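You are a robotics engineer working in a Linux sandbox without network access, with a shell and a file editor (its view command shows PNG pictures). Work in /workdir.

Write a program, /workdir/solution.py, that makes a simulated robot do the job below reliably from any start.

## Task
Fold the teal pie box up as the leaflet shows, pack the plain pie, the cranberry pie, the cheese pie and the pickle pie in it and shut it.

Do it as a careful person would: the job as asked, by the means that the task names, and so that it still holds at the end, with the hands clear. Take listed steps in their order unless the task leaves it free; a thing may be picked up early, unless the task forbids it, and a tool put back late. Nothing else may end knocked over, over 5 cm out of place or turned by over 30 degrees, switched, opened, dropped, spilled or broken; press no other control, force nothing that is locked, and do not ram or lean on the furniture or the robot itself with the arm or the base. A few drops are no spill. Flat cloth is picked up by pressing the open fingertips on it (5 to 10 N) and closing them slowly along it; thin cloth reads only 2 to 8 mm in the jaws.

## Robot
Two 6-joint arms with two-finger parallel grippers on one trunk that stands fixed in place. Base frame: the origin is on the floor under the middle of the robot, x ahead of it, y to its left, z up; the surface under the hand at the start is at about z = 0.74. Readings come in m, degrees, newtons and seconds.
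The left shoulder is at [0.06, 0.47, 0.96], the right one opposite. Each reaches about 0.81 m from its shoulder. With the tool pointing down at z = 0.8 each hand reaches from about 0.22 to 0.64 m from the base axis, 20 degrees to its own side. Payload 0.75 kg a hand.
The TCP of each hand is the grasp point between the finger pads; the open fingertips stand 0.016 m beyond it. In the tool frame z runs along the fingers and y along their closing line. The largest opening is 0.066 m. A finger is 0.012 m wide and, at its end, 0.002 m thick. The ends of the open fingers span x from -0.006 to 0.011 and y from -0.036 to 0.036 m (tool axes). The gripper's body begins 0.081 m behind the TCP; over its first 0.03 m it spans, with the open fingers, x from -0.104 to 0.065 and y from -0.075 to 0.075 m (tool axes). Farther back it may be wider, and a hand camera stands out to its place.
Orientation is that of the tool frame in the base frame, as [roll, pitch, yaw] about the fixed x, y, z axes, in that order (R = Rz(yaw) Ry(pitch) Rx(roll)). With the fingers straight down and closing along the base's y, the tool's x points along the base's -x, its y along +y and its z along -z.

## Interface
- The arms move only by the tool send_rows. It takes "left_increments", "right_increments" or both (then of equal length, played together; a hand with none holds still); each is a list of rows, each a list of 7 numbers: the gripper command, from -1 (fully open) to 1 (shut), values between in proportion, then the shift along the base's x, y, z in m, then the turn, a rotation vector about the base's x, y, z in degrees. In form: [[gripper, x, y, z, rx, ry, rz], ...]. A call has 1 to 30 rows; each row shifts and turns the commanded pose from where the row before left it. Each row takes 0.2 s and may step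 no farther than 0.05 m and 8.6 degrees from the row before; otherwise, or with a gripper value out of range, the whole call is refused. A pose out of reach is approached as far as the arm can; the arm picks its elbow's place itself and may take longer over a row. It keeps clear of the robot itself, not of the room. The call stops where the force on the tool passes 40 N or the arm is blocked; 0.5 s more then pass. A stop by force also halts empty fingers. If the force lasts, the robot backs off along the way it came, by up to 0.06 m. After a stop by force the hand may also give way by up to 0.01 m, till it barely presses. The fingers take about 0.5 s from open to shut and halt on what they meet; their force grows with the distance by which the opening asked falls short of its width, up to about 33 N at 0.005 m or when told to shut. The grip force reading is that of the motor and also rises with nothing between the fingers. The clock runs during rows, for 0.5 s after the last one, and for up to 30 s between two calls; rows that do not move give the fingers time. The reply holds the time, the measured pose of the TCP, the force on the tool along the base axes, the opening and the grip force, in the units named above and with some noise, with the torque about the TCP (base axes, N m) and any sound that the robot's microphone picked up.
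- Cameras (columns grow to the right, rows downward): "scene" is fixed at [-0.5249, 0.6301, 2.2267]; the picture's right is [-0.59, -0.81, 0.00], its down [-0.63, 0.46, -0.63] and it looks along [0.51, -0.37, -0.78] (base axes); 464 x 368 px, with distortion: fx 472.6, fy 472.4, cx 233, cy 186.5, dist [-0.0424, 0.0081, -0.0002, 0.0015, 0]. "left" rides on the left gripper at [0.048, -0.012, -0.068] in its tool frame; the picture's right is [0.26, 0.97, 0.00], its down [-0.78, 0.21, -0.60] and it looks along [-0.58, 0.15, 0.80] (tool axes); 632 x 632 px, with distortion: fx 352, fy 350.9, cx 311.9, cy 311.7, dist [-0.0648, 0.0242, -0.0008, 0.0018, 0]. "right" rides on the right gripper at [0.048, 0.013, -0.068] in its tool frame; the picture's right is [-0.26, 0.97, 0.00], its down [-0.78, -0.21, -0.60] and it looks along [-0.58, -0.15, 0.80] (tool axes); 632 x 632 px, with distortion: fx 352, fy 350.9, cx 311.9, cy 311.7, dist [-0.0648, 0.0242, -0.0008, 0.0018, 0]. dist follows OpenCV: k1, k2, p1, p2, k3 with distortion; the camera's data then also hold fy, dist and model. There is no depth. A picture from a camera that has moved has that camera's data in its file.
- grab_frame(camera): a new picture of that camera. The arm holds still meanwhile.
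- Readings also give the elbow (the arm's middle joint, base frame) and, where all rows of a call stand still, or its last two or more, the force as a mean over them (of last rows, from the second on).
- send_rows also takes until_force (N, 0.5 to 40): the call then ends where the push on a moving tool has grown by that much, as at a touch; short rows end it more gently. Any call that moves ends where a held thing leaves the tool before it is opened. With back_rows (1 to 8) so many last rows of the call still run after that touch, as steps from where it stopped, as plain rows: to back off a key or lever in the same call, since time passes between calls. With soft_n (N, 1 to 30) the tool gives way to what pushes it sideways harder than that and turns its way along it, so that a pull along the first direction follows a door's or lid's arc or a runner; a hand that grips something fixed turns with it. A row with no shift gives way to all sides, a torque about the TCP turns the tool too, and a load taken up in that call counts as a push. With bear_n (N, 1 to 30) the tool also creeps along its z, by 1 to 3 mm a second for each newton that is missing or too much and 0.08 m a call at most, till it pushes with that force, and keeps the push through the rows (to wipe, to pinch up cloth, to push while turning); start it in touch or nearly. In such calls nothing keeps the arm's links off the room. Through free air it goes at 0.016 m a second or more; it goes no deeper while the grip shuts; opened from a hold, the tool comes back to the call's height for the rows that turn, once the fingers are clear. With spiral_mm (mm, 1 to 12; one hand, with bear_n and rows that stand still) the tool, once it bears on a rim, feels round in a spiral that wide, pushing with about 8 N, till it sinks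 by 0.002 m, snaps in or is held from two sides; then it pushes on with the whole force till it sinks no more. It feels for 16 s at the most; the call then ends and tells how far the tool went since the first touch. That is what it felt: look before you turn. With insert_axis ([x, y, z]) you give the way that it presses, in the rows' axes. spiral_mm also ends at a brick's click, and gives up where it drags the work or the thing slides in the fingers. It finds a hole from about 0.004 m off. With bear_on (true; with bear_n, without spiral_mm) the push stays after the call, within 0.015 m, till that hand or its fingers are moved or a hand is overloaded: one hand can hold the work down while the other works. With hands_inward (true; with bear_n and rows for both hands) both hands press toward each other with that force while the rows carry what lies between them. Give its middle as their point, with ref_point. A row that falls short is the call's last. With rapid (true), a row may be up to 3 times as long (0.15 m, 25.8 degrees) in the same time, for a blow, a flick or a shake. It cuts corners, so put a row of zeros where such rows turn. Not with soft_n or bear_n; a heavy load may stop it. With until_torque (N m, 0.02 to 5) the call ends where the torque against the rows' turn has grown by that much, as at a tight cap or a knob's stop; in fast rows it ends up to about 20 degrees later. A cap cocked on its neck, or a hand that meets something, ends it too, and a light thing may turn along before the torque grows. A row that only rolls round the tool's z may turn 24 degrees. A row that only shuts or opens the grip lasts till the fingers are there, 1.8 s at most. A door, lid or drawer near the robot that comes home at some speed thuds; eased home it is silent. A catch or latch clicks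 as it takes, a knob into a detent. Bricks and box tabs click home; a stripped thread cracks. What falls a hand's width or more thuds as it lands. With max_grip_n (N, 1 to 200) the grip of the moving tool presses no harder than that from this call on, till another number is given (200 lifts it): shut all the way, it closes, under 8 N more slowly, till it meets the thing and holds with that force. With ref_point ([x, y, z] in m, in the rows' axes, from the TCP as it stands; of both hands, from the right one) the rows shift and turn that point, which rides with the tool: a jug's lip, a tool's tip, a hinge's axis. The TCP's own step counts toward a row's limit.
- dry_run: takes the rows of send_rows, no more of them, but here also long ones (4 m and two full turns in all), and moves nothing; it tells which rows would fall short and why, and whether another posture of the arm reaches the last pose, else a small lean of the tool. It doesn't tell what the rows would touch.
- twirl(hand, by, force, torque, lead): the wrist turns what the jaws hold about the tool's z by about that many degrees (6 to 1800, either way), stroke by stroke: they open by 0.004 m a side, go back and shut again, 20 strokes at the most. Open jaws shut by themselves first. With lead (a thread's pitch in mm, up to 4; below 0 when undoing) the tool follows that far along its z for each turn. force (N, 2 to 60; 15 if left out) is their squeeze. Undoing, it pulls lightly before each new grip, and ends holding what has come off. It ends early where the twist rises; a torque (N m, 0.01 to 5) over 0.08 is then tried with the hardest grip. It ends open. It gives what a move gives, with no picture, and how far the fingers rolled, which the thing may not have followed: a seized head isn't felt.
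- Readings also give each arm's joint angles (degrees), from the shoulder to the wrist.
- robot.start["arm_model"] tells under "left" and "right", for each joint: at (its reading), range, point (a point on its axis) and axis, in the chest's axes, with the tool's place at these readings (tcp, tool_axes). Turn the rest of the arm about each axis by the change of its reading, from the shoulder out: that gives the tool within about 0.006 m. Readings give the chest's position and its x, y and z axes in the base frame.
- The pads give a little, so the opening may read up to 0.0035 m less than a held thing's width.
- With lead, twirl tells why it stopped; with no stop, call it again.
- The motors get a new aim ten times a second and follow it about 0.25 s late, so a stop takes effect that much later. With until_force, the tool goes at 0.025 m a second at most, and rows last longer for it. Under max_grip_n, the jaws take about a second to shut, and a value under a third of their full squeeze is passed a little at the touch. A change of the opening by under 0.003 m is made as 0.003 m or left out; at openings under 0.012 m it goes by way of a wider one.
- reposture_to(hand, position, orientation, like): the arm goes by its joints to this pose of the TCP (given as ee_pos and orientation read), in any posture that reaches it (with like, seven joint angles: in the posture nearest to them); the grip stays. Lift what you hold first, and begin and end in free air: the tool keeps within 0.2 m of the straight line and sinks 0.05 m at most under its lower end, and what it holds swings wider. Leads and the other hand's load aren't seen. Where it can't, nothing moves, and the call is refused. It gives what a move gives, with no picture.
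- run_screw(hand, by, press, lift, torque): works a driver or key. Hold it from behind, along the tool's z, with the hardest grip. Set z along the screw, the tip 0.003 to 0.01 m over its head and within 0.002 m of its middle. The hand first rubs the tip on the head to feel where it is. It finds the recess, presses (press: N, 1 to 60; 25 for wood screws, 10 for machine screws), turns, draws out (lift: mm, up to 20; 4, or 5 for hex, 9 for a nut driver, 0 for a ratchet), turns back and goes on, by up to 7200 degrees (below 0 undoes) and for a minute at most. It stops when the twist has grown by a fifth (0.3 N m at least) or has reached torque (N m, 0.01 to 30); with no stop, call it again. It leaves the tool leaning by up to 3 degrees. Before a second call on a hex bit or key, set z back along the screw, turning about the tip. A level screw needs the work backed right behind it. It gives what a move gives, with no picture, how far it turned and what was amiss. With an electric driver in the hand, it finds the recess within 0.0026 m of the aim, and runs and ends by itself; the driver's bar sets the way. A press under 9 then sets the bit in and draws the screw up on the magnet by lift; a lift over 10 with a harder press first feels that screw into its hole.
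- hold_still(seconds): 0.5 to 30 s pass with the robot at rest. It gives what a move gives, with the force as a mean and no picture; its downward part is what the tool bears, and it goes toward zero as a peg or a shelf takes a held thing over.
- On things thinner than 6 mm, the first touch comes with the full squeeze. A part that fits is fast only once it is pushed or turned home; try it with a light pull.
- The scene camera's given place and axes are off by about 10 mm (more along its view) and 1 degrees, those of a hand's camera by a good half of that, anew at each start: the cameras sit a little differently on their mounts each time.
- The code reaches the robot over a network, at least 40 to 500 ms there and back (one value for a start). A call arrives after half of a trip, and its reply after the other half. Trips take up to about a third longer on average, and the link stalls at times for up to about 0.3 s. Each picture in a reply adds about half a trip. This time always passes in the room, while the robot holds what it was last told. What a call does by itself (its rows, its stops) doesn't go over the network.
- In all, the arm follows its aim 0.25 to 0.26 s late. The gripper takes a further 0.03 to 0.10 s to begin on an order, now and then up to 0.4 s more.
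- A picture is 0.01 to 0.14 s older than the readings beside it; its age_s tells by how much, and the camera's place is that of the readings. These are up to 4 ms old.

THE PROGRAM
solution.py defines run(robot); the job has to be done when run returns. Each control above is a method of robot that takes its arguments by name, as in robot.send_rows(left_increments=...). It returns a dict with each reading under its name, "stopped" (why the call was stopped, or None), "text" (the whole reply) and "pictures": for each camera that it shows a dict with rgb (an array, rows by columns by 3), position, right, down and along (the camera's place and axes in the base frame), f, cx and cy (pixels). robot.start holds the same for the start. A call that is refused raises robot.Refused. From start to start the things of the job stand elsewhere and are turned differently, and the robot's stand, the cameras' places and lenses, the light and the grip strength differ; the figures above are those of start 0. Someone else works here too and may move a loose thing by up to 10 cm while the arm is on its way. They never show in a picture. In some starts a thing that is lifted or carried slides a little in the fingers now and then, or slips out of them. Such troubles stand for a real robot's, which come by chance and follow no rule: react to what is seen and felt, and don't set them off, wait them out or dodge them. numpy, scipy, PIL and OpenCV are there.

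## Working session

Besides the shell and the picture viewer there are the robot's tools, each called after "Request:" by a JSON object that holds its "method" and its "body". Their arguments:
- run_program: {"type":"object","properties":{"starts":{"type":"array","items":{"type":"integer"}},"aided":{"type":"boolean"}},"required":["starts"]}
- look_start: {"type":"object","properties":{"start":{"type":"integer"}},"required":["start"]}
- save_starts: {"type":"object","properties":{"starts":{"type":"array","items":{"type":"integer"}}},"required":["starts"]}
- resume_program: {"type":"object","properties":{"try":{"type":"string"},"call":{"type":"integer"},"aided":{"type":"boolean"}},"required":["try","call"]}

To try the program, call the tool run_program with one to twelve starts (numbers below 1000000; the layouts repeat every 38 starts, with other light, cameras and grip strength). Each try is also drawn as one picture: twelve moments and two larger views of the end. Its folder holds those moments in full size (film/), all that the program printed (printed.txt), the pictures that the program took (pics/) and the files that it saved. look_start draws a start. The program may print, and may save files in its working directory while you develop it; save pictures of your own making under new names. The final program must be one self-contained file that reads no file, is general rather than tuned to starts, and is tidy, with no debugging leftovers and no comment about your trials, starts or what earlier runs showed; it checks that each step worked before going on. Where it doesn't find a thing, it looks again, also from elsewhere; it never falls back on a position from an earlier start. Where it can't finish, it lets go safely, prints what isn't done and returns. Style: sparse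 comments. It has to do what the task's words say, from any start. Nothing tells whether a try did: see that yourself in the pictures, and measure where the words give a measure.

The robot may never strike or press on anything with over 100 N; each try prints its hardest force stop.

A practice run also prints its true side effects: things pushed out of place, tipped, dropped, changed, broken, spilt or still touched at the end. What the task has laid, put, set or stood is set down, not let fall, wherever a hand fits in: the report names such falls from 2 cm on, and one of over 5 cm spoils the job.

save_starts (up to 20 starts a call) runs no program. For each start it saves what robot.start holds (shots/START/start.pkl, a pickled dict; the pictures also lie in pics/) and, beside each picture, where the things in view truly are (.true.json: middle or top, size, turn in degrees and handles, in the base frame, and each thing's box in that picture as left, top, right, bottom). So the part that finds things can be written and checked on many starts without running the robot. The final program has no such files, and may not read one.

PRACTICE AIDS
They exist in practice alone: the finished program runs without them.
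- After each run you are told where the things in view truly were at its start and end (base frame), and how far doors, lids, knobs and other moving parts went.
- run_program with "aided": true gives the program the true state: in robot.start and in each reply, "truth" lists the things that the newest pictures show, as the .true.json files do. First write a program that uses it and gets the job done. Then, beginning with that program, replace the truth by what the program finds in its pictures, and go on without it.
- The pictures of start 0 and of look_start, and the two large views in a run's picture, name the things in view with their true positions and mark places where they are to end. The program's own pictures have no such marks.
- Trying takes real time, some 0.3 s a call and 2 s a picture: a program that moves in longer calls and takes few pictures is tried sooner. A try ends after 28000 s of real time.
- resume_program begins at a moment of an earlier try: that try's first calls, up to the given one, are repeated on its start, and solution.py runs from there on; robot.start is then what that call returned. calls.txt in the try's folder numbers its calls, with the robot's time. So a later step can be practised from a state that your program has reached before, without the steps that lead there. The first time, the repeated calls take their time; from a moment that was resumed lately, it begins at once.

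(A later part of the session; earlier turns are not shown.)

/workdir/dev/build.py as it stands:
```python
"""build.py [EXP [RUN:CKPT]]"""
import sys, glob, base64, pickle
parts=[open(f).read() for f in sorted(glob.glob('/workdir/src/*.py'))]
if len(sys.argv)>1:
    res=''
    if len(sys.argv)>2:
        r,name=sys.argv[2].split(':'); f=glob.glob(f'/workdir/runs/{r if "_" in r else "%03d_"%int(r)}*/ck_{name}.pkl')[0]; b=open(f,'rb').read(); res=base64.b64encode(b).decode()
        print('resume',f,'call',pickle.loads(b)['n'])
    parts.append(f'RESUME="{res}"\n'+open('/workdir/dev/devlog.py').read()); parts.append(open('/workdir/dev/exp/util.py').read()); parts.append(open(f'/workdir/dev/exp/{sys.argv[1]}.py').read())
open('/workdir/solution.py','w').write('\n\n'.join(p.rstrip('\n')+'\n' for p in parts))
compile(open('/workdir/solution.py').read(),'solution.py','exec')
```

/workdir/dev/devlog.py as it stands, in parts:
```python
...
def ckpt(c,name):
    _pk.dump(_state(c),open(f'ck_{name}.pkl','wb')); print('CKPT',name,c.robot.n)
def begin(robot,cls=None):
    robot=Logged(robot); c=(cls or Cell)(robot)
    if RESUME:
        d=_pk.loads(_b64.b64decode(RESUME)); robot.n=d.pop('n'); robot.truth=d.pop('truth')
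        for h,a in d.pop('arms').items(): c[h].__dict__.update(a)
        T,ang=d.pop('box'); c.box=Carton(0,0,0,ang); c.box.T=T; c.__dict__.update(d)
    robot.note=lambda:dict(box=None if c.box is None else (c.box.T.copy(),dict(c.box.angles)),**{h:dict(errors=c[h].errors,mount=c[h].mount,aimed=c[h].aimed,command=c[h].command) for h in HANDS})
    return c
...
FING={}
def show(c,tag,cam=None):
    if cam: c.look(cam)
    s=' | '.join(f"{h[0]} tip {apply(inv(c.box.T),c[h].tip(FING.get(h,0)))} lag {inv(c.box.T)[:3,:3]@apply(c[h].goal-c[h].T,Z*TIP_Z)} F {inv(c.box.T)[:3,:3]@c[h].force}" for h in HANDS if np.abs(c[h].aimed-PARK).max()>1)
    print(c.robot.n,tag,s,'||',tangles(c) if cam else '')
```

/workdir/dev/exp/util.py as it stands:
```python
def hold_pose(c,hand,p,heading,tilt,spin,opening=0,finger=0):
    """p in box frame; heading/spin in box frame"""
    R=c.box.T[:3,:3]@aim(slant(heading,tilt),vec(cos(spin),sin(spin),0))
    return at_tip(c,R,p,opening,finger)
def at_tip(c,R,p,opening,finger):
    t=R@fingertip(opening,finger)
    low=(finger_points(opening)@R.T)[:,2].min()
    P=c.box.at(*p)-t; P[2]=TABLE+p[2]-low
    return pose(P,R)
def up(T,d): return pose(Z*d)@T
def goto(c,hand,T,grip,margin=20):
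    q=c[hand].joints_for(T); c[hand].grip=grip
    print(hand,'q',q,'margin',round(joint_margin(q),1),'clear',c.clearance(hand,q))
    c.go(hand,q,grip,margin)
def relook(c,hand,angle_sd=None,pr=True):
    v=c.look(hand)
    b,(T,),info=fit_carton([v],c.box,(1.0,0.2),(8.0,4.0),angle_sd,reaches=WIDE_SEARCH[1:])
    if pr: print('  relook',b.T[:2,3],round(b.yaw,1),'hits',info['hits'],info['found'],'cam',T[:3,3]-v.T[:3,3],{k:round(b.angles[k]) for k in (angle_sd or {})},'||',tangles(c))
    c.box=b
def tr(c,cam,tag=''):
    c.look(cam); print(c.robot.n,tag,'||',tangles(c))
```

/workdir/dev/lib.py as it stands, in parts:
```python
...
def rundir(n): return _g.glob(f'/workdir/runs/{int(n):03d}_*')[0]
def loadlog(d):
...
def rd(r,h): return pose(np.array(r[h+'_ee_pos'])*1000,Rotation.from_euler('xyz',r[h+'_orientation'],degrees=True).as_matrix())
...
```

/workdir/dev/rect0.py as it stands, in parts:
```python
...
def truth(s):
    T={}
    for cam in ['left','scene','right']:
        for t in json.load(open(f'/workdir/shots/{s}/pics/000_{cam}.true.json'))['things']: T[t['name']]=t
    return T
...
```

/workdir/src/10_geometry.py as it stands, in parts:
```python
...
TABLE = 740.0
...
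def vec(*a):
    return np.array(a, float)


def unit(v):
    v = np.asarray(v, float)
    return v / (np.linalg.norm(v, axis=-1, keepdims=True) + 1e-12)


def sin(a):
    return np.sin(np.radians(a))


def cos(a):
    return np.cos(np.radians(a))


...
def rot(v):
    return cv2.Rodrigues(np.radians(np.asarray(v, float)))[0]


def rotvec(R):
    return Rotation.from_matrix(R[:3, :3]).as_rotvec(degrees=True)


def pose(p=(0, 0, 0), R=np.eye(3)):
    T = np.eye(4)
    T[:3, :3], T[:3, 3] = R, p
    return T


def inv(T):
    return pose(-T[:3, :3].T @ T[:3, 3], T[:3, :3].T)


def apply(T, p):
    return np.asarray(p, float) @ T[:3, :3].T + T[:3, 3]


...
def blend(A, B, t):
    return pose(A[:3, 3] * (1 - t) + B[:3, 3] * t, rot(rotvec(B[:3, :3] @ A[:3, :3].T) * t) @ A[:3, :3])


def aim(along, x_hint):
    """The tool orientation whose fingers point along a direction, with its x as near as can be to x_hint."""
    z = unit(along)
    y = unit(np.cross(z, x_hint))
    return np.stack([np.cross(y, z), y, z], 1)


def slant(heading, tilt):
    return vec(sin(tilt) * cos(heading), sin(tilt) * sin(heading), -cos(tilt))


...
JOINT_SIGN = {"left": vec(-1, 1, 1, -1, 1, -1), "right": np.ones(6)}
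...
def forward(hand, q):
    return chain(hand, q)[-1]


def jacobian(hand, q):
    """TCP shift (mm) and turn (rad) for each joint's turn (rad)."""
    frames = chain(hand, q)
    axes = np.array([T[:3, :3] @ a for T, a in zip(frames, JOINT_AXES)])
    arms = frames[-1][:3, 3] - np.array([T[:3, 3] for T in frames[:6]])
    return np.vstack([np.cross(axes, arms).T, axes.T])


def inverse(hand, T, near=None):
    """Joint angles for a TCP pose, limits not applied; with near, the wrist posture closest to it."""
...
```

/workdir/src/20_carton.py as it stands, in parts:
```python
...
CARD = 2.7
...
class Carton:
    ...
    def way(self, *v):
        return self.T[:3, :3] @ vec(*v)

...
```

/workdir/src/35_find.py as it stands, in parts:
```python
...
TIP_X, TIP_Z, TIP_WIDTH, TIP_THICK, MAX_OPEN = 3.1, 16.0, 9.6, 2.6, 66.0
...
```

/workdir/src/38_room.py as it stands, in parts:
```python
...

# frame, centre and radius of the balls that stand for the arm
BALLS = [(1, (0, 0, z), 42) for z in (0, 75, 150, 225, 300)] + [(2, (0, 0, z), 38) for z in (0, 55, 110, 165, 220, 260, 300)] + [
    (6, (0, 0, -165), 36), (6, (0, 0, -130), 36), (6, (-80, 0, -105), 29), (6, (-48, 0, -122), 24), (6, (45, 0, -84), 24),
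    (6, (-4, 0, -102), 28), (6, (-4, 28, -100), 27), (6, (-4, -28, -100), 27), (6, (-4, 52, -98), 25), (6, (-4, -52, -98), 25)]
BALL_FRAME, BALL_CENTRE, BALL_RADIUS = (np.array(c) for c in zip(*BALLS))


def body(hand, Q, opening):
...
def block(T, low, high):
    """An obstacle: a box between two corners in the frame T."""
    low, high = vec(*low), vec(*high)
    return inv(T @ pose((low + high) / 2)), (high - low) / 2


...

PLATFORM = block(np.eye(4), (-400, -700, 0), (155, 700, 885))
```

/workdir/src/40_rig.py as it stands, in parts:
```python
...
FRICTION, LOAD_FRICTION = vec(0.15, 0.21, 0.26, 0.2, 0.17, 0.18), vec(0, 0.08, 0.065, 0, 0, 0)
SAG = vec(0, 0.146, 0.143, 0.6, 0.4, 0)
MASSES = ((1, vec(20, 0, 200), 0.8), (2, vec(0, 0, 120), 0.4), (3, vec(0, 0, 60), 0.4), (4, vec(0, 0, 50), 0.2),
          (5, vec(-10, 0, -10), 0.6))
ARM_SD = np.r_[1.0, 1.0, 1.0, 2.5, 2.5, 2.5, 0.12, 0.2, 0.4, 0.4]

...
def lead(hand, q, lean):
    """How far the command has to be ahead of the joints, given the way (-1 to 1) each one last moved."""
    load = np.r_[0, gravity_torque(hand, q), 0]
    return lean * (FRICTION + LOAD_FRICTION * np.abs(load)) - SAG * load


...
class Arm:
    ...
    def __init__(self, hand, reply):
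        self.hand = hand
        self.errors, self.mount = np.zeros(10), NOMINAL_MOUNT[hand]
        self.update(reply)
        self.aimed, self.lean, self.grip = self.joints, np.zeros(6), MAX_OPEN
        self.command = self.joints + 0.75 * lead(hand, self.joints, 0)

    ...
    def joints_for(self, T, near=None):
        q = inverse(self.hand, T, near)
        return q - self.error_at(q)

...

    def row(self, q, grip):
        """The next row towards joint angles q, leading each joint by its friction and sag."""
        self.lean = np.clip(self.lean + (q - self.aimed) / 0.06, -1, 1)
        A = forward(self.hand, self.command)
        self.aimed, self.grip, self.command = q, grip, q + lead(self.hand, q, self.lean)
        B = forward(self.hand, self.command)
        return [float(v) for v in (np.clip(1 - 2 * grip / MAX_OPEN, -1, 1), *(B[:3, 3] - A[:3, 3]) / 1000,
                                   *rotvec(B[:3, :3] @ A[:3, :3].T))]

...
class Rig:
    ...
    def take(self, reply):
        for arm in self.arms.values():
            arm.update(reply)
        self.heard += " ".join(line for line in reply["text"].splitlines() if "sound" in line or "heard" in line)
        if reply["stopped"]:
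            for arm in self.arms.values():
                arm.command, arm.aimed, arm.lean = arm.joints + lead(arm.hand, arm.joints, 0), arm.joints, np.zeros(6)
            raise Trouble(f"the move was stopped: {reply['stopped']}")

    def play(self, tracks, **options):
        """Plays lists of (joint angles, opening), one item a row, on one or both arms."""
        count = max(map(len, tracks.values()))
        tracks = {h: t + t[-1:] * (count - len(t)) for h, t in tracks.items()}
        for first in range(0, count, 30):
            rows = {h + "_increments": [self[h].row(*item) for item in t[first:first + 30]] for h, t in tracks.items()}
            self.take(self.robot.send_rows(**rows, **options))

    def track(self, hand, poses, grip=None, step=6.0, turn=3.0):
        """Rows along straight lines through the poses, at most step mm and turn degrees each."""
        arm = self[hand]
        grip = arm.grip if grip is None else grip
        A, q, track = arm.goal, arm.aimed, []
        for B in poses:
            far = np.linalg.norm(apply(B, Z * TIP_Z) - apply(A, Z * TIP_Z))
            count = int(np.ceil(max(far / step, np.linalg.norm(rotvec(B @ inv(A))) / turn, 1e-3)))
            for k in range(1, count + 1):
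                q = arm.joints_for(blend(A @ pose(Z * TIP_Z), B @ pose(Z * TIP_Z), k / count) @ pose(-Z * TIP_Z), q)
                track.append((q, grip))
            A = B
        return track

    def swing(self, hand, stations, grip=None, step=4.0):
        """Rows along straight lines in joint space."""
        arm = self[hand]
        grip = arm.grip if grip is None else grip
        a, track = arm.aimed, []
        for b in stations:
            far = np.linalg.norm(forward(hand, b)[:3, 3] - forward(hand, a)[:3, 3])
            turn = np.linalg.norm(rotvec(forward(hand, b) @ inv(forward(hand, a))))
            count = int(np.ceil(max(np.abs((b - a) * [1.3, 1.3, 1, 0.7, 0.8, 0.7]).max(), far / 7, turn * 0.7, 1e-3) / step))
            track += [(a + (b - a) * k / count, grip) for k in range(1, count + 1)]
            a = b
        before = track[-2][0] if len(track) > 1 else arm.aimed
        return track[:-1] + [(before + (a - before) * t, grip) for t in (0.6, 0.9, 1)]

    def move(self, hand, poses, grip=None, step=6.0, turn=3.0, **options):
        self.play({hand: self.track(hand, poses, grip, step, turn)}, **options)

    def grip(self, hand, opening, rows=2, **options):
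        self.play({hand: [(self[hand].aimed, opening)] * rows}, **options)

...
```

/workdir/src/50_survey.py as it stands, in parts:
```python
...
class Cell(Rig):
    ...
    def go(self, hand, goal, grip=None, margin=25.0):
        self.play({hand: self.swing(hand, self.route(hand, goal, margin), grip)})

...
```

```bash
cd /workdir && cat > dev/exp/e5.py <<'EOF'
import re
def run(robot):
    c=begin(robot); h='right'; out=[]
    def probe(A,d,g,n=27):
        T=forward(h,c[h].command); mid=pose((330,A[1,3],930),A[:3,:3])
        rows=[[g,*(mid[:3,3]-T[:3,3])/1000,*rotvec(mid@inv(T))],[g,*(A[:3,3]-mid[:3,3])/1000,0,0,0]]+[[g,*(vec(*d)/1000),0,0,0]]*n
        t=c.robot.dry_run(right_increments=[[float(v) for v in w] for w in rows])['text']
        m=re.search(r'\(row (\d+): (.*?); short by ([\d.]+)',t)
        if not m: return None
        k=int(m[1]); p=A[:3,3]+vec(*d)*(k-2)-unit(vec(*d))*float(m[3])*1000
        if 'body' in m[2] and k>2: out.append((pose(p,A[:3,:3]),33*(1-g))); return p.round().tolist()
        return (k,m[2][:25])
    for spin,g in ((180,1),(90,-1),(90,1),(30,1)):
        R=aim(-Z,vec(cos(spin),sin(spin),0)); c.go(h,inverse(h,pose((330,-150,930),R)),33*(1-g))
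        print(spin,g,[probe(pose((310,-100,z),R),(-7,0,0),g) for z in (700,730,756,780,800,820,850)])
        print('   y',[probe(pose((310,y,756),R),(-7,0,0),g) for y in (-450,-350,-250,30)], 'top',[probe(pose((x,-100,930),R),(0,0,-5),g) for x in (120,150,165)])
    _pk.dump(out,open('probe.pkl','wb'))
    R=aim(slant(50,5),vec(cos(60),sin(60),0))
    T=at_tip(c,R,apply(inv(c.box.T),vec(390,-150,TABLE)),0,0)
    goto(c,'right',up(T,25),0,10); c.move('right',[up(T,-4)])
    for d in [(2,-2,0)]*2+[(-2,2,0)]*4+[(2,-2,0)]*2+[(-1.5,-1.5,0)]*2+[(1.5,1.5,0)]*3:
        c.robot.send_rows(right_increments=[[1,d[0]/1000,d[1]/1000,d[2]/1000,0,0,0]]+[[1,0,0,0,0,0,0]]*2)
EOF
python3 dev/build.py e5 11:survey
```

```text
resume /workdir/runs/011_start27/ck_survey.pkl call 28
```

Request:
{"method": "resume_program", "body": {"try": "011_start27", "call": 28}}

```text
start 27: the program ran to its end; ended at 140 s after 77 calls; force stops 0; side effects: none; picture: runs/016_start27/film.png
truly, at the start (base frame, m): teal pie box middle [0.365, 0.06, 0.741], turned -12.0 degrees; plain pie middle [0.466, -0.345, 0.76], turned 100.0 degrees; teal pie box inside top [0.366, 0.062, 0.743], turned -12.0 degrees; cranberry pie middle [0.45, -0.258, 0.76], turned 140.0 degrees; cheese pie middle [0.379, -0.36, 0.76], turned -180.0 degrees; pickle pie middle [0.363, -0.274, 0.76], turned -140.0 degrees; teal pie box left front ear middle [0.235, -0.032, 0.741], turned to -0.0 degrees (shut 90.0, open 0.0); teal pie box left side middle [0.258, 0.082, 0.741], turned to 0.0 degrees (shut 90.0, open 0.0); teal pie box front wall middle [0.342, -0.052, 0.741], turned to -0.0 degrees (shut 90.0, open 0.0); teal pie box wall top middle [0.337, -0.077, 0.741], turned to 0.0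 degrees (shut 90.0, open 0.0); teal pie box inner wall middle [0.332, -0.102, 0.741], turned to 0.0 degrees (shut 90.0, open 0.0); pie tray middle [0.415, -0.309, 0.744], turned 100.0 degrees; teal pie box right front ear middle [0.449, -0.076, 0.741], turned to -0.0 degrees (shut 90.0, open 0.0); teal pie box left back ear middle [0.281, 0.194, 0.741], turned to 0.0 degrees (shut 90.0, open 0.0); teal pie box right side middle [0.472, 0.039, 0.741], turned to 0.0 degrees (shut 90.0, open 0.0); teal pie box back wall middle [0.388, 0.172, 0.741], turned to -0.0 degrees (shut 90.0, open 0.0)
truly, at the end (base frame, m): teal pie box middle [0.365, 0.06, 0.741], turned -12.0 degrees; teal pie box inside top [0.366, 0.062, 0.743], turned -12.0 degrees; cranberry pie middle [0.45, -0.258, 0.76], turned 140.0 degrees; cheese pie middle [0.379, -0.36, 0.76], turned -180.0 degrees; teal pie box inner wall middle [0.332, -0.102, 0.741], turned to 0.0 degrees (shut 90.0, open 0.0); teal pie box wall top middle [0.337, -0.077, 0.741], turned to 0.0 degrees (shut 90.0, open 0.0); teal pie box right front ear middle [0.449, -0.076, 0.741], turned to -0.0 degrees (shut 90.0, open 0.0); teal pie box front wall middle [0.342, -0.052, 0.741], turned to -0.0 degrees (shut 90.0, open 0.0); pie tray middle [0.415, -0.309, 0.744], turned 100.0 degrees; teal pie box left front ear middle [0.235, -0.032, 0.741], turned to -0.0 degrees (shut 90.0, open 0.0); teal pie box right side middle [0.472, 0.039, 0.741], turned to 0.0 degrees (shut 90.0, open 0.0); teal pie box left side middle [0.258, 0.082, 0.741], turned to 0.0 degrees (shut 90.0, open 0.0); teal pie box right back ear middle [0.495, 0.15, 0.741], turned to 0.0 degrees (shut 90.0, open 0.0); teal pie box back wall middle [0.388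, 0.172, 0.741], turned to -0.0 degrees (shut 90.0, open 0.0); teal pie box left back ear middle [0.281, 0.194, 0.741], turned to 0.0 degrees (shut 90.0, open 0.0); teal pie box lid flap middle [0.431, 0.382, 0.741], turned to 0.0 degrees (shut 90.0, open 0.0)
truly, parts that move: teal pie box left front ear turns from 90 (shut) to 0 (open) degrees: -0 at the start, -0 to -0 on the way, -0 at the end; teal pie box left side turns from 90 (shut) to 0 (open) degrees: 0 at the start, 0 to 0 on the way, 0 at the end; teal pie box front wall turns from 90 (shut) to 0 (open) degrees: -0 at the start, -0 to -0 on the way, -0 at the end; teal pie box wall top turns from 90 (shut) to 0 (open) degrees: 0 at the start, 0 to 0 on the way, 0 at the end; teal pie box inner wall turns from 90 (shut) to 0 (open) degrees: 0 at the start, 0 to 0 on the way, 0 at the end; teal pie box right front ear turns from 90 (shut) to 0 (open) degrees: -0 at the start, -0 to -0 on the way, -0 at the end; teal pie box left back ear turns from 90 (shut) to 0 (open) degrees: 0 at the start, 0 to 0 on the way, 0 at the end; teal pie box right side turns from 90 (shut) to 0 (open) degrees: 0 at the start, 0 to 0 on the way, 0 at the end
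180 1 [[243.0, -100.0, 700.0], [243.0, -100.0, 730.0], [240.0, -100.0, 756.0], [206.0, -100.0, 780.0], [197.0, -100.0, 800.0], [194.0, -100.0, 820.0], [189.0, -100.0, 850.0]]
   y [[240.0, -450.0, 756.0], [241.0, -350.0, 756.0], [239.0, -250.0, 756.0], [239.0, 30.0, 756.0]] top [[120.0, -100.0, 853.0], [150.0, -100.0, 853.0], [165.0, -100.0, 853.0]]
90 -1 [[254.0, -100.0, 700.0], [254.0, -100.0, 730.0], [254.0, -100.0, 756.0], [238.0, -100.0, 780.0], [234.0, -100.0, 800.0], [226.0, -100.0, 820.0], [213.0, -100.0, 850.0]]
   y [[254.0, -450.0, 756.0], [253.0, -350.0, 756.0], [254.0, -250.0, 756.0], [253.0, 30.0, 756.0]] top [[120.0, -100.0, 853.0], [150.0, -100.0, 853.0], [165.0, -100.0, 853.0]]
90 1 [[254.0, -100.0, 700.0], [254.0, -100.0, 730.0], [254.0, -100.0, 756.0], [204.0, -100.0, 780.0], [201.0, -100.0, 800.0], [193.0, -100.0, 820.0], [179.0, -100.0, 850.0]]
   y [[254.0, -450.0, 756.0], [253.0, -350.0, 756.0], [254.0, -250.0, 756.0], [253.0, 30.0, 756.0]] top [[120.0, -100.0, 853.0], [150.0, -100.0, 853.0], [165.0, -100.0, 853.0]]
30 1 [[286.0, -100.0, 700.0], [280.0, -100.0, 730.0], [229.0, -100.0, 756.0], [214.0, -100.0, 780.0], [207.0, -100.0, 800.0], [197.0, -100.0, 820.0], [181.0, -100.0, 850.0]]
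   y [(1, 'joint 6 at its end (1 is '), (1, 'joint 6 at its end (1 is '), [230.0, -250.0, 756.0], [231.0, 30.0, 756.0]] top [[120.0, -100.0, 853.0], [150.0, -100.0, 853.0], [165.0, -100.0, 853.0]]
right q [ 43.9  33.4  97.8   0.2  44.7 163.4] margin 11.6 clear [25.]
```

```bash
cd /workdir && python3 - <<'EOF'
exec(open('/workdir/dev/lib.py').read())
h='right'
np.set_printoptions(precision=2)
L=loadlog(rundir(16)); cmd=None
for e in L[1:]:
    r=e['reply']
    if e['name']!='send_rows': continue
    if 'right_mean force' not in r: cmd=forward(h,e['note'][h]['command']); continue
    for w in e['kw']['right_increments']: cmd=pose(np.array(w[1:4])*1000)@cmd
    q=inverse(h,rd(r,h),np.delete(r[h+'_joint angles'],2)*JOINT_SIGN[h])
    d=inverse(h,cmd,q)-q-lead(h,q,0); F=np.array(r['right_mean force']); J=jacobian(h,q); M=np.cross(forward(h,q)[:3,2]*0.016,F)
    print(e['n'],rd(r,h)[:3,3],'d',d,'tau',(J.T@np.r_[F/1000,M])[:5])
EOF
```

```text
59 [ 331.2 -147.9  930.1] d [-0.09  0.5  -0.15  0.21  0.03 -0.  ] tau [-0.02 -0.    0.53 -0.01  0.4 ]
93 [ 386.9 -155.2  755.4] d [-0.42  1.36  0.06  0.1  -0.69 -0.17] tau [ 0.31 -4.58  0.91  0.1   1.97]
94 [ 387.  -155.2  755.4] d [-0.73  1.35  0.09 -0.01 -0.73 -0.4 ] tau [ 0.77 -5.04  0.33  0.24  1.72]
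95 [ 387.  -155.2  755.4] d [-0.37  1.34  0.11 -0.05 -0.75 -0.  ] tau [ 0.46 -5.57 -0.26  0.15  1.49]
96 [ 387.  -155.2  755.4] d [-0.    1.33  0.13 -0.09 -0.76  0.29] tau [-0.12 -5.82 -0.71 -0.03  1.27]
97 [ 387.  -155.2  755.5] d [ 0.36  1.34  0.14 -0.1  -0.78  0.36] tau [-0.48 -5.53 -0.3  -0.15  1.46]
98 [ 387.  -155.2  755.5] d [ 0.67  1.34  0.12  0.02 -0.74  0.38] tau [-0.67 -6.85 -1.23 -0.2   1.23]
99 [ 387.  -155.2  755.4] d [ 0.31  1.33  0.11  0.07 -0.72 -0.02] tau [-0.38 -7.01 -1.41 -0.11  1.16]
100 [ 387.  -155.2  755.4] d [-0.06  1.34  0.1   0.1  -0.71 -0.31] tau [ 0.09 -6.04 -0.37  0.03  1.55]
101 [ 386.9 -155.2  755.4] d [-0.09  1.16  0.45  0.17 -0.66 -0.4 ] tau [ 0.18 -6.54 -2.21  0.06  0.48]
102 [ 386.8 -155.3  755.4] d [-0.09  1.07  0.6   0.15 -0.31 -0.39] tau [ 0.25 -6.08 -3.02  0.08 -0.2 ]
103 [ 386.8 -155.3  755.5] d [-0.08  1.37  0.02  0.13 -0.03 -0.26] tau [ 0.11 -4.4  -0.7   0.04  0.82]
104 [ 386.8 -155.3  755.5] d [-0.06  1.56 -0.35  0.06 -0.06 -0.19] tau [ 0.01 -3.66  0.86  0.    1.64]
105 [ 387.  -155.2  755.5] d [-0.05  1.64 -0.49  0.09 -0.42 -0.19] tau [ 0.   -4.51  1.49 -0.    2.33]
```

```bash
cd /workdir && python3 - <<'EOF'
s=open('src/38_room.py').read()
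a=s.index("# frame, centre and radius"); b=s.index("BALL_FRAME, BALL")
s=s[:a]+'''# frame, centre and radius of the balls that stand for the arm
BALLS = [(1, (0, 0, z), 42) for z in (0, 75, 150, 225, 300)] + [(2, (0, 0, z), 38) for z in (0, 55, 110, 165, 220, 260, 300)] + [
    (6, (0, 0, -165), 36), (6, (0, 0, -128), 38), (6, (-80, 0, -108), 26), (6, (-48, 0, -122), 24), (6, (44, 0, -98), 23),
    (6, (48, 0, -74), 12)] + [(6, (0, y, -101), 21) for y in (-57, -29, 0, 29, 57)] + [
    (6, (x, y, -86), 5) for x in (-14, 14) for y in (-73, 73)] + [
    (6, (x, y, -88), 5) for x in (-99, -65, 62) for y in (-18, 18)]
'''+s[b:]
s=s.replace("PLATFORM = block(np.eye(4), (-400, -700, 0), (155, 700, 885))","PLATFORM = block(np.eye(4), (-400, -700, 0), (177, 700, 840))")
open('src/38_room.py','w').write(s)
s=open('src/40_rig.py').read()
s=s.replace("SAG = vec(0, 0.146, 0.143, 0.6, 0.4, 0)\n","SAG = vec(0, 0.146, 0.143, 0.6, 0.4, 0)\nSTIFFNESS = vec(1.05, 6.0, 4.5, 0.8, 1.4, 0.4)  # N m a degree\nNO_FORCE = np.zeros(3)\n")
a=s.index("    def row(self, q, grip):"); b=s.index("        B = forward(self.hand, self.command)")
s=s[:a]+'''    def row(self, q, grip, push):
        """The next row towards joint angles q, leading each joint by its friction, its sag and the push it is to give."""
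        strain = jacobian(self.hand, q)[:3].T @ push / 1000 / STIFFNESS
        self.lean = np.clip(self.lean + (q - self.aimed + 0.25 * (strain - self.strain)) / 0.06, -1, 1)
        A = forward(self.hand, self.command)
        self.aimed, self.grip, self.push, self.strain = q, grip, push, strain
        self.command = q + lead(self.hand, q, self.lean) + strain
'''+s[b:]
s=s.replace("        self.aimed, self.lean, self.grip = self.joints, np.zeros(6), MAX_OPEN\n","        self.aimed, self.lean, self.strain, self.grip, self.push = self.joints, np.zeros(6), np.zeros(6), MAX_OPEN, NO_FORCE\n")
s=s.replace("arm.command, arm.aimed, arm.lean = arm.joints + lead(arm.hand, arm.joints, 0), arm.joints, np.zeros(6)","arm.command, arm.aimed, arm.lean = arm.joints + lead(arm.hand, arm.joints, 0), arm.joints, np.zeros(6)")
a=s.index("    def track(self"); b=s.index("    def swing(")
s=s[:a]+'''    def track(self, hand, stops, grip=None, step=6.0, turn=3.0):
        """Rows along straight lines through the stops, each a pose or a pose and a push (N)."""
        arm = self[hand]
        grip = arm.grip if grip is None else grip
        A, F, q, track = arm.goal @ pose(Z * TIP_Z), arm.push, arm.aimed, []
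        for stop in stops:
            B, G = stop if isinstance(stop, tuple) else (stop, NO_FORCE)
            B = B @ pose(Z * TIP_Z)
            count = int(np.ceil(max(np.linalg.norm((B - A)[:3, 3]) / step, np.linalg.norm(rotvec(B @ inv(A))) / turn,
                                    np.linalg.norm(G - F) / 5, 1e-3)))
            for t in np.arange(1, count + 1) / count:
                q = arm.joints_for(blend(A, B, t) @ pose(-Z * TIP_Z), q)
                track.append((q, grip, F + (G - F) * t))
            A, F = B, G
        return track

'''+s[b:]
s=s.replace("track += [(a + (b - a) * k / count, grip) for","track += [(a + (b - a) * k / count, grip, NO_FORCE) for").replace("[(before + (a - before) * t, grip) for","[(before + (a - before) * t, grip, NO_FORCE) for")
s=s.replace("[(self[hand].aimed, opening)] * rows","[(self[hand].aimed, opening, self[hand].push)] * rows")
s=s.replace("Plays lists of (joint angles, opening),","Plays lists of (joint angles, opening, push),")
open('src/40_rig.py','w').write(s)
EOF
cat > dev/exp/e2.py <<'EOF'
def run(robot):
    c=begin(robot); W=c.box.way
    H=hold_pose(c,'right',(-30,20,CARD),80,22,0)
    goto(c,'right',up(H,25),0)
    c.move('right',[H,(H,W(0,0,-14))],step=4); show(c,f'press')
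    for lean,pre,step in ((20,6,3),(20,9,3),(20,12,3)):
        R=c.box.T[:3,:3]@rot(Y*lean)@rot(-X*42)@aim(-Z,-Y)
        f=1 if (R[:,1]@c.box.way(1,0,0))>0 else -1
        O=50; FING['left']=f
        P=lambda x,z: at_tip(c,R,(x,20,z),O,f)
        c.box.angles['side+']=0
        goto(c,'left',P(142,30),O); relook(c,'left')
        c.move('left',[P(138,0),(P(138,0),W(0,0,-3)),(P(131.5,0),W(-2,0,-2))],step=4); show(c,f'touch')
        H=c['right'].goal
        c.play({'left':c.track('left',[(P(131.5,0),W(-pre,0,-1))]),'right':c.track('right',[(H,W(pre*0.7,0,-14))])}); show(c,f'lean {lean} pre {pre}')
        for A in ((0,5,10,15),(25,35),(45,55),(65,75)):
            t=c.track('left',[(P(86.5+45*cos(a),45*sin(a)),W(-pre*cos(a)-min(a/6,3)*sin(a),0,-pre*sin(a)+min(a/6,3)*cos(a))) for a in A],step=step)
            c.play({'left':t}); show(c,f'arc {A[-1]}','left')
            if c.robot.truth['right side']['now']<4: break
        T=c['left'].T
        c.play({'left':c.track('left',[T,pose(W(25,0,12))@T]),'right':c.track('right',[(H,W(0,0,-14))])}); tr(c,'left','off')
        if c.robot.truth['right side']['now']>4: break
EOF
python3 dev/build.py e2 11:survey
```

```text
resume /workdir/runs/011_start27/ck_survey.pkl call 28
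```

Request:
{"method": "resume_program", "body": {"try": "011_start27", "call": 28, "aided": true}}

```text
start 27: the program ran to its end; ended at 138 s after 38 calls; force stops 0; side effects: pie box is still touched; picture: runs/017_start27/film.png
truly, at the start (base frame, m): teal pie box middle [0.365, 0.06, 0.741], turned -12.0 degrees; plain pie middle [0.466, -0.345, 0.76], turned 100.0 degrees; teal pie box inside top [0.366, 0.062, 0.743], turned -12.0 degrees; cranberry pie middle [0.45, -0.258, 0.76], turned 140.0 degrees; cheese pie middle [0.379, -0.36, 0.76], turned -180.0 degrees; pickle pie middle [0.363, -0.274, 0.76], turned -140.0 degrees; teal pie box left front ear middle [0.235, -0.032, 0.741], turned to -0.0 degrees (shut 90.0, open 0.0); teal pie box left side middle [0.258, 0.082, 0.741], turned to 0.0 degrees (shut 90.0, open 0.0); teal pie box front wall middle [0.342, -0.052, 0.741], turned to -0.0 degrees (shut 90.0, open 0.0); teal pie box wall top middle [0.337, -0.077, 0.741], turned to 0.0 degrees (shut 90.0, open 0.0); teal pie box inner wall middle [0.332, -0.102, 0.741], turned to 0.0 degrees (shut 90.0, open 0.0); pie tray middle [0.415, -0.309, 0.744], turned 100.0 degrees; teal pie box right front ear middle [0.449, -0.076, 0.741], turned to -0.0 degrees (shut 90.0, open 0.0); teal pie box left back ear middle [0.281, 0.194, 0.741], turned to 0.0 degrees (shut 90.0, open 0.0); teal pie box right side middle [0.472, 0.039, 0.741], turned to 0.0 degrees (shut 90.0, open 0.0); teal pie box back wall middle [0.388, 0.172, 0.741], turned to -0.0 degrees (shut 90.0, open 0.0)
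truly, at the end (base frame, m): teal pie box middle [0.365, 0.059, 0.741], turned -11.0 degrees; plain pie middle [0.466, -0.345, 0.76], turned 100.0 degrees; teal pie box inside top [0.365, 0.061, 0.743], turned -11.0 degrees; cranberry pie middle [0.45, -0.258, 0.76], turned 140.0 degrees; cheese pie middle [0.379, -0.36, 0.76], turned -180.0 degrees; teal pie box right side middle [0.465, 0.04, 0.758], turned to 46.9 degrees (shut 90.0, open 0.0); teal pie box left side middle [0.257, 0.08, 0.742], turned to 0.0 degrees (shut 90.0, open 0.0); teal pie box right back ear middle [0.486, 0.151, 0.758], turned to 0.0 degrees (shut 90.0, open 0.0); teal pie box back wall middle [0.387, 0.171, 0.741], turned to 0.0 degrees (shut 90.0, open 0.0); teal pie box left back ear middle [0.28, 0.192, 0.742], turned to 0.0 degrees (shut 90.0, open 0.0); teal pie box front wall middle [0.343, -0.053, 0.742], turned to 0.0 degrees (shut 90.0, open 0.0); teal pie box left front ear middle [0.235, -0.034, 0.742], turned to 0.0 degrees (shut 90.0, open 0.0); teal pie box right front ear middle [0.442, -0.075, 0.758], turned to 0.0 degrees (shut 90.0, open 0.0); teal pie box wall top middle [0.338, -0.078, 0.742], turned to -0.0 degrees (shut 90.0, open 0.0); teal pie box inner wall middle [0.333, -0.103, 0.742], turned to -0.0 degrees (shut 90.0, open 0.0); teal pie box right lid wing middle [0.506, 0.262, 0.742], turned to -0.0 degrees (shut 90.0, open 0.0)
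truly, parts that move: teal pie box left front ear turns from 90 (shut) to 0 (open) degrees: -0 at the start, -0 to -0 on the way, 0 at the end; teal pie box left side turns from 90 (shut) to 0 (open) degrees: 0 at the start, 0 to 0 on the way, 0 at the end; teal pie box front wall turns from 90 (shut) to 0 (open) degrees: -0 at the start, -0 to -0 on the way, 0 at the end; teal pie box wall top turns from 90 (shut) to 0 (open) degrees: 0 at the start, 0 to 0 on the way, -0 at the end; teal pie box inner wall turns from 90 (shut) to 0 (open) degrees: 0 at the start, 0 to 0 on the way, -0 at the end; teal pie box right front ear turns from 90 (shut) to 0 (open) degrees: -0 at the start, -0 to -0 on the way, 0 at the end; teal pie box left back ear turns from 90 (shut) to 0 (open) degrees: 0 at the start, 0 to 0 on the way, 0 at the end; teal pie box right side turns from 90 (shut) to 0 (open) degrees: 0 at the start, 0 to 92.2 on the way, 46.9 at the end
 yaw -11.0 tilt 0 side+=14
40 arc 35 l tip [104.5   2.8  25.3] lag [18.6 16.1  4. ] F [10.6 -3.  -4.3] | r tip [-29.8  19.9   3.8] lag [0.5 0.1 0.1] F [-3.1  5.  12.7] || box [365.  60. 741.] yaw -11.0 tilt 0 
42 off || box [365.  60. 741.] yaw -11.0 tilt 0 
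left q [ -27.5   64.4   46.   -51.3   77.8 -101.6] margin 5.6 clear [29.6]
  relook [363.8  60.7] -11.1 hits 106 111 cam [ 0.   0.  -0.9] {} || box [365.  60. 741.] yaw -11.0 tilt 0 
45 touch l tip [133.3  21.4   5.6] lag [-1.7 -1.4 -1.5] F [10.7 -1.4 -2.3] | r tip [-29.8  20.7   4.2] lag [ 0.8  0.3 -0.2] F [ 0.1 -0.1 16.3] || 
46 lean 20 pre 9 l tip [132.4  21.1   5.5] lag [-0.1 -1.3 -1.7] F [14.7 -0.5 -1.6] | r tip [-29.8  20.7   4. ] lag [ 0.9  0.3 -0. ] F [-6.6  4.3 13.5] || 
48 arc 15 l tip [130.8  21.2  17.4] lag [ 0.3 -1.4 -2.1] F [19.8 -1.5 -4.8] | r tip [-30.   20.6   4. ] lag [ 1.1  0.3 -0. ] F [-7.1  3.8 14.8] || box [364.  60. 741.] yaw -11.0 tilt 0 side+=15
50 arc 35 l tip [97.1 -1.1 20.5] lag [25.8 19.5  8.5] F [10.  -4.6 -3.8] | r tip [-29.4  20.3   3.9] lag [0.4 0.6 0.1] F [-9.2  0.  13.8] || box [365.  59. 741.] yaw -11.0 tilt 0 side+=3
52 off || box [365.  59. 741.] yaw -11.0 tilt 0 side+=3
left q [ -27.6   64.2   46.4  -51.4   77.5 -101.6] margin 5.8 clear [29.6]
  relook [363.5  60.8] -10.8 hits 95 101 cam [ 0.  -0.  -0.8] {} || box [365.  59. 741.] yaw -11.0 tilt 0 side+=3
55 touch l tip [133.   21.1   5.8] lag [-1.3 -1.1 -1.9] F [12.6 -2.8 -3. ] | r tip [-29.1  20.4   4.3] lag [ 0.5  0.7 -0.3] F [ 0.7  1.5 15.9] || 
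56 lean 20 pre 12 l tip [132.6  21.1   6.2] lag [ 0.1 -1.4 -2.6] F [9.3 2.1 0.1] | r tip [-28.4  20.2   4.1] lag [-0.2  0.9 -0.1] F [-9.5  2.4 14.3] || 
58 arc 15 l tip [130.7  21.3  17.3] lag [ 0.3 -1.6 -2. ] F [23.2 -2.4 -4.8] | r tip [-28.3  20.2   4.1] lag [-0.3  0.9 -0.1] F [-9.9  1.5 14.8] || box [365.  59. 741.] yaw -11.0 tilt 0 side+=18
60 arc 35 l tip [122.9  21.4  31.7] lag [ 1.3 -1.9 -1.9] F [19.6 -1.5 -0.5] | r tip [-28.   20.2   4.1] lag [-0.5  0.9 -0.1] F [-7.7  2.5 13. ] || box [365.  59. 741.] yaw -11.0 tilt 0 side+=40
62 arc 55 l tip [100.7  18.8  30.5] lag [11.8  0.6  9.6] F [14.8 -1.9 -2.1] | r tip [-27.4  19.7   3.9] lag [-1.1  1.4  0.1] F [-8.9  2.8 12.7] || box [365.  59. 741.] yaw -11.0 tilt 0 side+=68
64 arc 75 l tip [88.7 19.1 33.4] lag [ 9.8  0.2 13.6] F [13.9 -5.3 -4.3] | r tip [-27.2  19.6   3.8] lag [-1.4  1.5  0.2] F [-8.8  1.1 13.5] || box [365.  59. 741.] yaw -11.0 tilt 0 side+=92
66 off || box [365.  59. 741.] yaw -11.0 tilt 0 side+=47
```

```bash
cd /workdir && head -8 $(ls -d runs/* | tail -1)/printed.txt
```

```text
right q [  63.    51.9   63.6    2.6   43.3 -106.8] margin 18.1 clear [25.]
31 press r tip [-30.3  20.5   4.1] lag [ 0.3 -0.5 -0.2] F [ 1.9  6.6 14.5] || 
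left q [ -27.5   64.7   45.5  -51.2   78.  -101.8] margin 5.3 clear [29.6]
  relook [364.3  61.5] -11.2 hits 110 114 cam [ 0.  -0.  -0.8] {} || box [365.  60. 741.] yaw -12.0 tilt 0 
35 touch l tip [133.1  20.9   5.7] lag [-1.2 -0.9 -1.7] F [14.4 -3.2 -2.7] | r tip [-29.8  20.3   4.1] lag [ 0.5 -0.3 -0.2] F [ 2.3  7.9 15.2] || 
36 lean 20 pre 6 l tip [132.3  21.1   5.9] lag [-0.  -1.1 -2.1] F [ 9.  -1.1 -3.8] | r tip [-29.9  20.2   3.9] lag [ 0.5 -0.2  0. ] F [-3.2 10.7 12.8] || 
38 arc 15 l tip [130.9  21.4  16.7] lag [-0.1 -1.4 -1.3] F [20.4 -4.  -6.6] | r tip [-30.1  20.2   3.8] lag [ 0.7 -0.2  0.1] F [-2.9  6.3 14.2] || box [365.  60. 741.] yaw -11.0 tilt 0 side+=14
40 arc 35 l tip [104.5   2.8  25.3] lag [18.6 16.1  4. ] F [10.6 -3.  -4.3] | r tip [-29.8  19.9   3.8] lag [0.5 0.1 0.1] F [-3.1  5.  12.7] || box [365.  60. 741.] yaw -11.0 tilt 0 
```

```bash
cd /workdir
cat > dev/exp/e2.py <<'EOF'
def run(robot):
    c=begin(robot); W=c.box.way
    H=hold_pose(c,'right',(-45,20,CARD),80,25,0)
    goto(c,'right',up(H,25),0)
    c.move('right',[H,(H,W(0,0,-14))],step=4)
    lean,pre=20,12
    R=c.box.T[:3,:3]@rot(Y*lean)@rot(-X*42)@aim(-Z,-Y)
    f=1 if (R[:,1]@c.box.way(1,0,0))>0 else -1
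    O=40; FING['left']=f
    P=lambda x,z: at_tip(c,R,(x,20,z),O,f)
    goto(c,'left',P(142,30),O)
    c.move('left',[P(138,0),(P(138,0),W(0,0,-3)),(P(131.5,0),W(-2,0,-2))],step=4)
    c.play({'left':c.track('left',[(P(131.5,0),W(-pre,0,-1))]),'right':c.track('right',[(H,W(pre*0.7,0,-14))])})
    t=c.track('left',[(P(86.5+45*cos(a),45*sin(a)),W(-pre*cos(a)-min(a/6,3)*sin(a),0,-pre*sin(a)+min(a/6,3)*cos(a))) for a in range(0,41,5)],step=3)
    c.play({'left':t}); show(c,f'arc','left')
    T=c['left'].T
    c.play({'left':c.track('left',[T,pose(W(25,0,0))@T]),'right':c.track('right',[(H,W(0,0,-14))])}); tr(c,'left','off')
    ckpt(c,'lifted')
    c.move('left',[P(140,1),P(120,1)]); tr(c,'left','under')
    arc=lambda a,r=36: P(86.5+r*cos(a)+1.4*sin(a),r*sin(a)-1.4*cos(a))
    last=0
    for A,hold in ((45,0),(60,0),(75,0),(90,0),(90,15),(105,0),(120,0),(135,0),(150,0),(165,0)):
        c.move('left',[arc(a) for a in np.arange(max(last-10,5),A+0.1,5)],step=5); show(c,f'A {A}','left')
        if hold: c.robot.hold_still(seconds=hold)
        c.move('left',[arc(a) for a in np.arange(A,max(A-75,4),-5)],step=6); last=max(A-70,5); tr(c,'left','   off')
        if A in (90,135): c.robot.hold_still(seconds=15); tr(c,'left','   later')
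        if A==135: ckpt(c,'f135')
EOF
python3 dev/build.py e2 11:survey
```

```text
resume /workdir/runs/011_start27/ck_survey.pkl call 28
```

Request:
{"method": "resume_program", "body": {"try": "011_start27", "call": 28, "aided": true}}

```text
start 27: the program ran to its end; ended at 257 s after 60 calls; force stops 0; side effects: pie box is still touched; picture: runs/018_start27/film.png
truly, at the start (base frame, m): teal pie box middle [0.365, 0.06, 0.741], turned -12.0 degrees; plain pie middle [0.466, -0.345, 0.76], turned 100.0 degrees; teal pie box inside top [0.366, 0.062, 0.743], turned -12.0 degrees; cranberry pie middle [0.45, -0.258, 0.76], turned 140.0 degrees; cheese pie middle [0.379, -0.36, 0.76], turned -180.0 degrees; pickle pie middle [0.363, -0.274, 0.76], turned -140.0 degrees; teal pie box left front ear middle [0.235, -0.032, 0.741], turned to -0.0 degrees (shut 90.0, open 0.0); teal pie box left side middle [0.258, 0.082, 0.741], turned to 0.0 degrees (shut 90.0, open 0.0); teal pie box front wall middle [0.342, -0.052, 0.741], turned to -0.0 degrees (shut 90.0, open 0.0); teal pie box wall top middle [0.337, -0.077, 0.741], turned to 0.0 degrees (shut 90.0, open 0.0); teal pie box inner wall middle [0.332, -0.102, 0.741], turned to 0.0 degrees (shut 90.0, open 0.0); pie tray middle [0.415, -0.309, 0.744], turned 100.0 degrees; teal pie box right front ear middle [0.449, -0.076, 0.741], turned to -0.0 degrees (shut 90.0, open 0.0); teal pie box left back ear middle [0.281, 0.194, 0.741], turned to 0.0 degrees (shut 90.0, open 0.0); teal pie box right side middle [0.472, 0.039, 0.741], turned to 0.0 degrees (shut 90.0, open 0.0); teal pie box back wall middle [0.388, 0.172, 0.741], turned to -0.0 degrees (shut 90.0, open 0.0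)
truly, at the end (base frame, m): teal pie box middle [0.372, 0.056, 0.741], turned -10.0 degrees; plain pie middle [0.466, -0.345, 0.76], turned 100.0 degrees; teal pie box inside top [0.372, 0.058, 0.743], turned -10.0 degrees; cranberry pie middle [0.45, -0.258, 0.76], turned 140.0 degrees; cheese pie middle [0.379, -0.36, 0.76], turned -180.0 degrees; teal pie box left side middle [0.264, 0.075, 0.742], turned to 0.0 degrees (shut 90.0, open 0.0); teal pie box right side middle [0.479, 0.037, 0.743], turned to 5.0 degrees (shut 90.0, open 0.0); teal pie box right back ear middle [0.499, 0.149, 0.743], turned to 0.0 degrees (shut 90.0, open 0.0); teal pie box back wall middle [0.392, 0.169, 0.741], turned to 0.0 degrees (shut 90.0, open 0.0); teal pie box left back ear middle [0.285, 0.187, 0.742], turned to 0.1 degrees (shut 90.0, open 0.0); teal pie box front wall middle [0.352, -0.056, 0.742], turned to 0.0 degrees (shut 90.0, open 0.0); teal pie box left front ear middle [0.244, -0.04, 0.742], turned to 0.0 degrees (shut 90.0, open 0.0); teal pie box wall top middle [0.348, -0.082, 0.742], turned to -0.0 degrees (shut 90.0, open 0.0); teal pie box inner wall middle [0.343, -0.107, 0.742], turned to -0.0 degrees (shut 90.0, open 0.0); teal pie box right lid wing middle [0.509, 0.262, 0.742], turned to 0.0 degrees (shut 90.0, open 0.0); teal pie box lid middle [0.411, 0.276, 0.742], turned to -0.0 degrees (shut 90.0, open 0.0)
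truly, parts that move: teal pie box left front ear turns from 90 (shut) to 0 (open) degrees: -0 at the start, -0 to -0 on the way, 0 at the end; teal pie box left side turns from 90 (shut) to 0 (open) degrees: 0 at the start, 0 to 0 on the way, 0 at the end; teal pie box front wall turns from 90 (shut) to 0 (open) degrees: -0 at the start, -0 to -0 on the way, 0 at the end; teal pie box wall top turns from 90 (shut) to 0 (open) degrees: 0 at the start, 0 to 0 on the way, -0 at the end; teal pie box inner wall turns from 90 (shut) to 0 (open) degrees: 0 at the start, 0 to 0 on the way, -0 at the end; teal pie box right front ear turns from 90 (shut) to 0 (open) degrees: -0 at the start, -0 to -0 on the way, 0 at the end; teal pie box left back ear turns from 90 (shut) to 0 (open) degrees: 0 at the start, 0 to 0.1 on the way, 0.1 at the end; teal pie box right side turns from 90 (shut) to 0 (open) degrees: 0 at the start, 0 to 6 on the way, 5 at the end
  off || box [374.  55. 741.] yaw -11.0 tilt 0 side+=1
47 A 60 l tip [106.   20.7  34.7] lag [-0.3 -0.7 -0.2] F [ 9.8 -2.4 -3.4] | r tip [-33.3  15.8   4.2] lag [-11.7   4.1  -0.1] F [ 2.9  0.5 18.7] || box [374.  55. 741.] yaw -11.0 tilt 0 side+=5
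49    off || box [374.  55. 741.] yaw -11.0 tilt 0 side+=2
51 A 75 l tip [98.  20.7 38.6] lag [-0.8 -0.8 -0.2] F [ 9.4 -3.3 -3.8] | r tip [-33.4  15.7   4.3] lag [-11.6   4.3  -0.1] F [ 2.  -1.9 16. ] || box [374.  55. 741.] yaw -11.0 tilt 0 side+=5
53    off || box [374.  55. 741.] yaw -10.0 tilt 0 side+=2
55 A 90 l tip [89.1 20.9 41.3] lag [-1.2 -0.9 -1.3] F [ 9.3 -2.1 -4.6] | r tip [-33.6  15.7   4.2] lag [-11.4   4.3  -0.1] F [ 3.3 -2.5 18.1] || box [374.  55. 741.] yaw -10.0 tilt 0 side+=5
57    off || box [373.  55. 741.] yaw -10.0 tilt 0 side+=5
59    later || box [373.  55. 741.] yaw -10.0 tilt 0 side+=5
61 A 90 l tip [88.8 19.8 40.8] lag [-0.9  0.2 -0.9] F [ 8.4 -2.  -4. ] | r tip [-33.9  15.9   4.3] lag [-11.1   4.   -0.2] F [ 2.1 -0.7 17.5] || box [373.  55. 741.] yaw -10.0 tilt 0 side+=5
64    off || box [373.  55. 741.] yaw -10.0 tilt 0 side+=5
66    later || box [373.  56. 741.] yaw -10.0 tilt 0 side+=5
68 A 105 l tip [79.4 20.5 40.3] lag [-0.9 -0.6 -1.3] F [ 9.3 -1.9 -3.7] | r tip [-34.8  16.1   4.1] lag [-10.2   3.9  -0. ] F [ 2.5 -1.  18.6] || box [373.  56. 741.] yaw -10.0 tilt 0 side+=5
70    off || box [373.  56. 741.] yaw -10.0 tilt 0 side+=5
72 A 120 l tip [70.2 20.1 37.7] lag [-0.5 -0.1 -1.9] F [ 7.5 -1.7 -3.9] | r tip [-34.9  16.1   4.1] lag [-10.1   3.9  -0. ] F [ 2.1  0.3 18.6] || box [373.  56. 741.] yaw -10.0 tilt 0 side+=5
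74    off || box [372.  56. 741.] yaw -10.0 tilt 0 side+=5
76 A 135 l tip [62.3 20.2 33.1] lag [-0.3 -0.3 -2.8] F [ 7.5 -2.6 -2.6] | r tip [-35.1  16.1   4.1] lag [-9.9  3.8 -0. ] F [ 1.8 -0.6 18.9] || box [372.  56. 741.] yaw -10.0 tilt 0 side+=5
78    off || box [372.  56. 741.] yaw -10.0 tilt 0 side+=5
80    later || box [372.  56. 741.] yaw -10.0 tilt 0 side+=5
CKPT f135 80
82 A 150 l tip [56.6 20.6 25. ] lag [-0.6 -0.6 -1.9] F [ 2.  -1.4 -0.9] | r tip [-35.5  16.3   4.2] lag [-9.5  3.7 -0.1] F [ 3.1 -1.4 17.9] || box [372.  56. 741.] yaw -10.0 tilt 0 side+=5
84    off || box [372.  56. 741.] yaw -10.0 tilt 0 side+=5
86 A 165 l tip [52.4 21.  15.8] lag [-0.3 -1.1 -1.4] F [ 1.  -1.   1.7] | r tip [-35.6  16.2   4.2] lag [-9.4  3.7 -0.1] F [ 1.6 -1.2 18.1] || box [372.  56. 741.] yaw -10.0 tilt 0 side+=5
88    off || box [372.  56. 741.] yaw -10.0 tilt 0 side+=5
```

```bash
cd /workdir && sed 's/| r tip[^|]*|| box[^t]*tilt/|| tilt/' $(ls -d runs/* | tail -1)/printed.txt
```

```text
right q [  64.5   49.5   69.4    2.5   36.9 -105.4] margin 20.5 clear [25.]
left q [ -27.4   66.3   42.4  -51.    79.1 -102.7] margin 3.7 clear [29.6]
37 arc l tip [88.7 -5.  19.3] lag [31.8 23.3 12.8] F [10.1 -3.6 -4.2] || tilt 0 side+=6
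39 off || box [374.  55. 741.] yaw -11.0 tilt 0 side+=6
CKPT lifted 39
41 under || box [374.  55. 741.] yaw -11.0 tilt 0 side+=1
43 A 45 l tip [113.1  20.5  28.3] lag [-0.1 -0.5  0.1] F [10.3 -3.6 -3.9] || tilt 0 side+=5
45    off || box [374.  55. 741.] yaw -11.0 tilt 0 side+=1
47 A 60 l tip [106.   20.7  34.7] lag [-0.3 -0.7 -0.2] F [ 9.8 -2.4 -3.4] || tilt 0 side+=5
49    off || box [374.  55. 741.] yaw -11.0 tilt 0 side+=2
51 A 75 l tip [98.  20.7 38.6] lag [-0.8 -0.8 -0.2] F [ 9.4 -3.3 -3.8] || tilt 0 side+=5
53    off || box [374.  55. 741.] yaw -10.0 tilt 0 side+=2
55 A 90 l tip [89.1 20.9 41.3] lag [-1.2 -0.9 -1.3] F [ 9.3 -2.1 -4.6] || tilt 0 side+=5
57    off || box [373.  55. 741.] yaw -10.0 tilt 0 side+=5
59    later || box [373.  55. 741.] yaw -10.0 tilt 0 side+=5
61 A 90 l tip [88.8 19.8 40.8] lag [-0.9  0.2 -0.9] F [ 8.4 -2.  -4. ] || tilt 0 side+=5
64    off || box [373.  55. 741.] yaw -10.0 tilt 0 side+=5
66    later || box [373.  56. 741.] yaw -10.0 tilt 0 side+=5
68 A 105 l tip [79.4 20.5 40.3] lag [-0.9 -0.6 -1.3] F [ 9.3 -1.9 -3.7] || tilt 0 side+=5
70    off || box [373.  56. 741.] yaw -10.0 tilt 0 side+=5
72 A 120 l tip [70.2 20.1 37.7] lag [-0.5 -0.1 -1.9] F [ 7.5 -1.7 -3.9] || tilt 0 side+=5
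74    off || box [372.  56. 741.] yaw -10.0 tilt 0 side+=5
76 A 135 l tip [62.3 20.2 33.1] lag [-0.3 -0.3 -2.8] F [ 7.5 -2.6 -2.6] || tilt 0 side+=5
78    off || box [372.  56. 741.] yaw -10.0 tilt 0 side+=5
80    later || box [372.  56. 741.] yaw -10.0 tilt 0 side+=5
CKPT f135 80
82 A 150 l tip [56.6 20.6 25. ] lag [-0.6 -0.6 -1.9] F [ 2.  -1.4 -0.9] || tilt 0 side+=5
84    off || box [372.  56. 741.] yaw -10.0 tilt 0 side+=5
86 A 165 l tip [52.4 21.  15.8] lag [-0.3 -1.1 -1.4] F [ 1.  -1.   1.7] || tilt 0 side+=5
88    off || box [372.  56. 741.] yaw -10.0 tilt 0 side+=5
```

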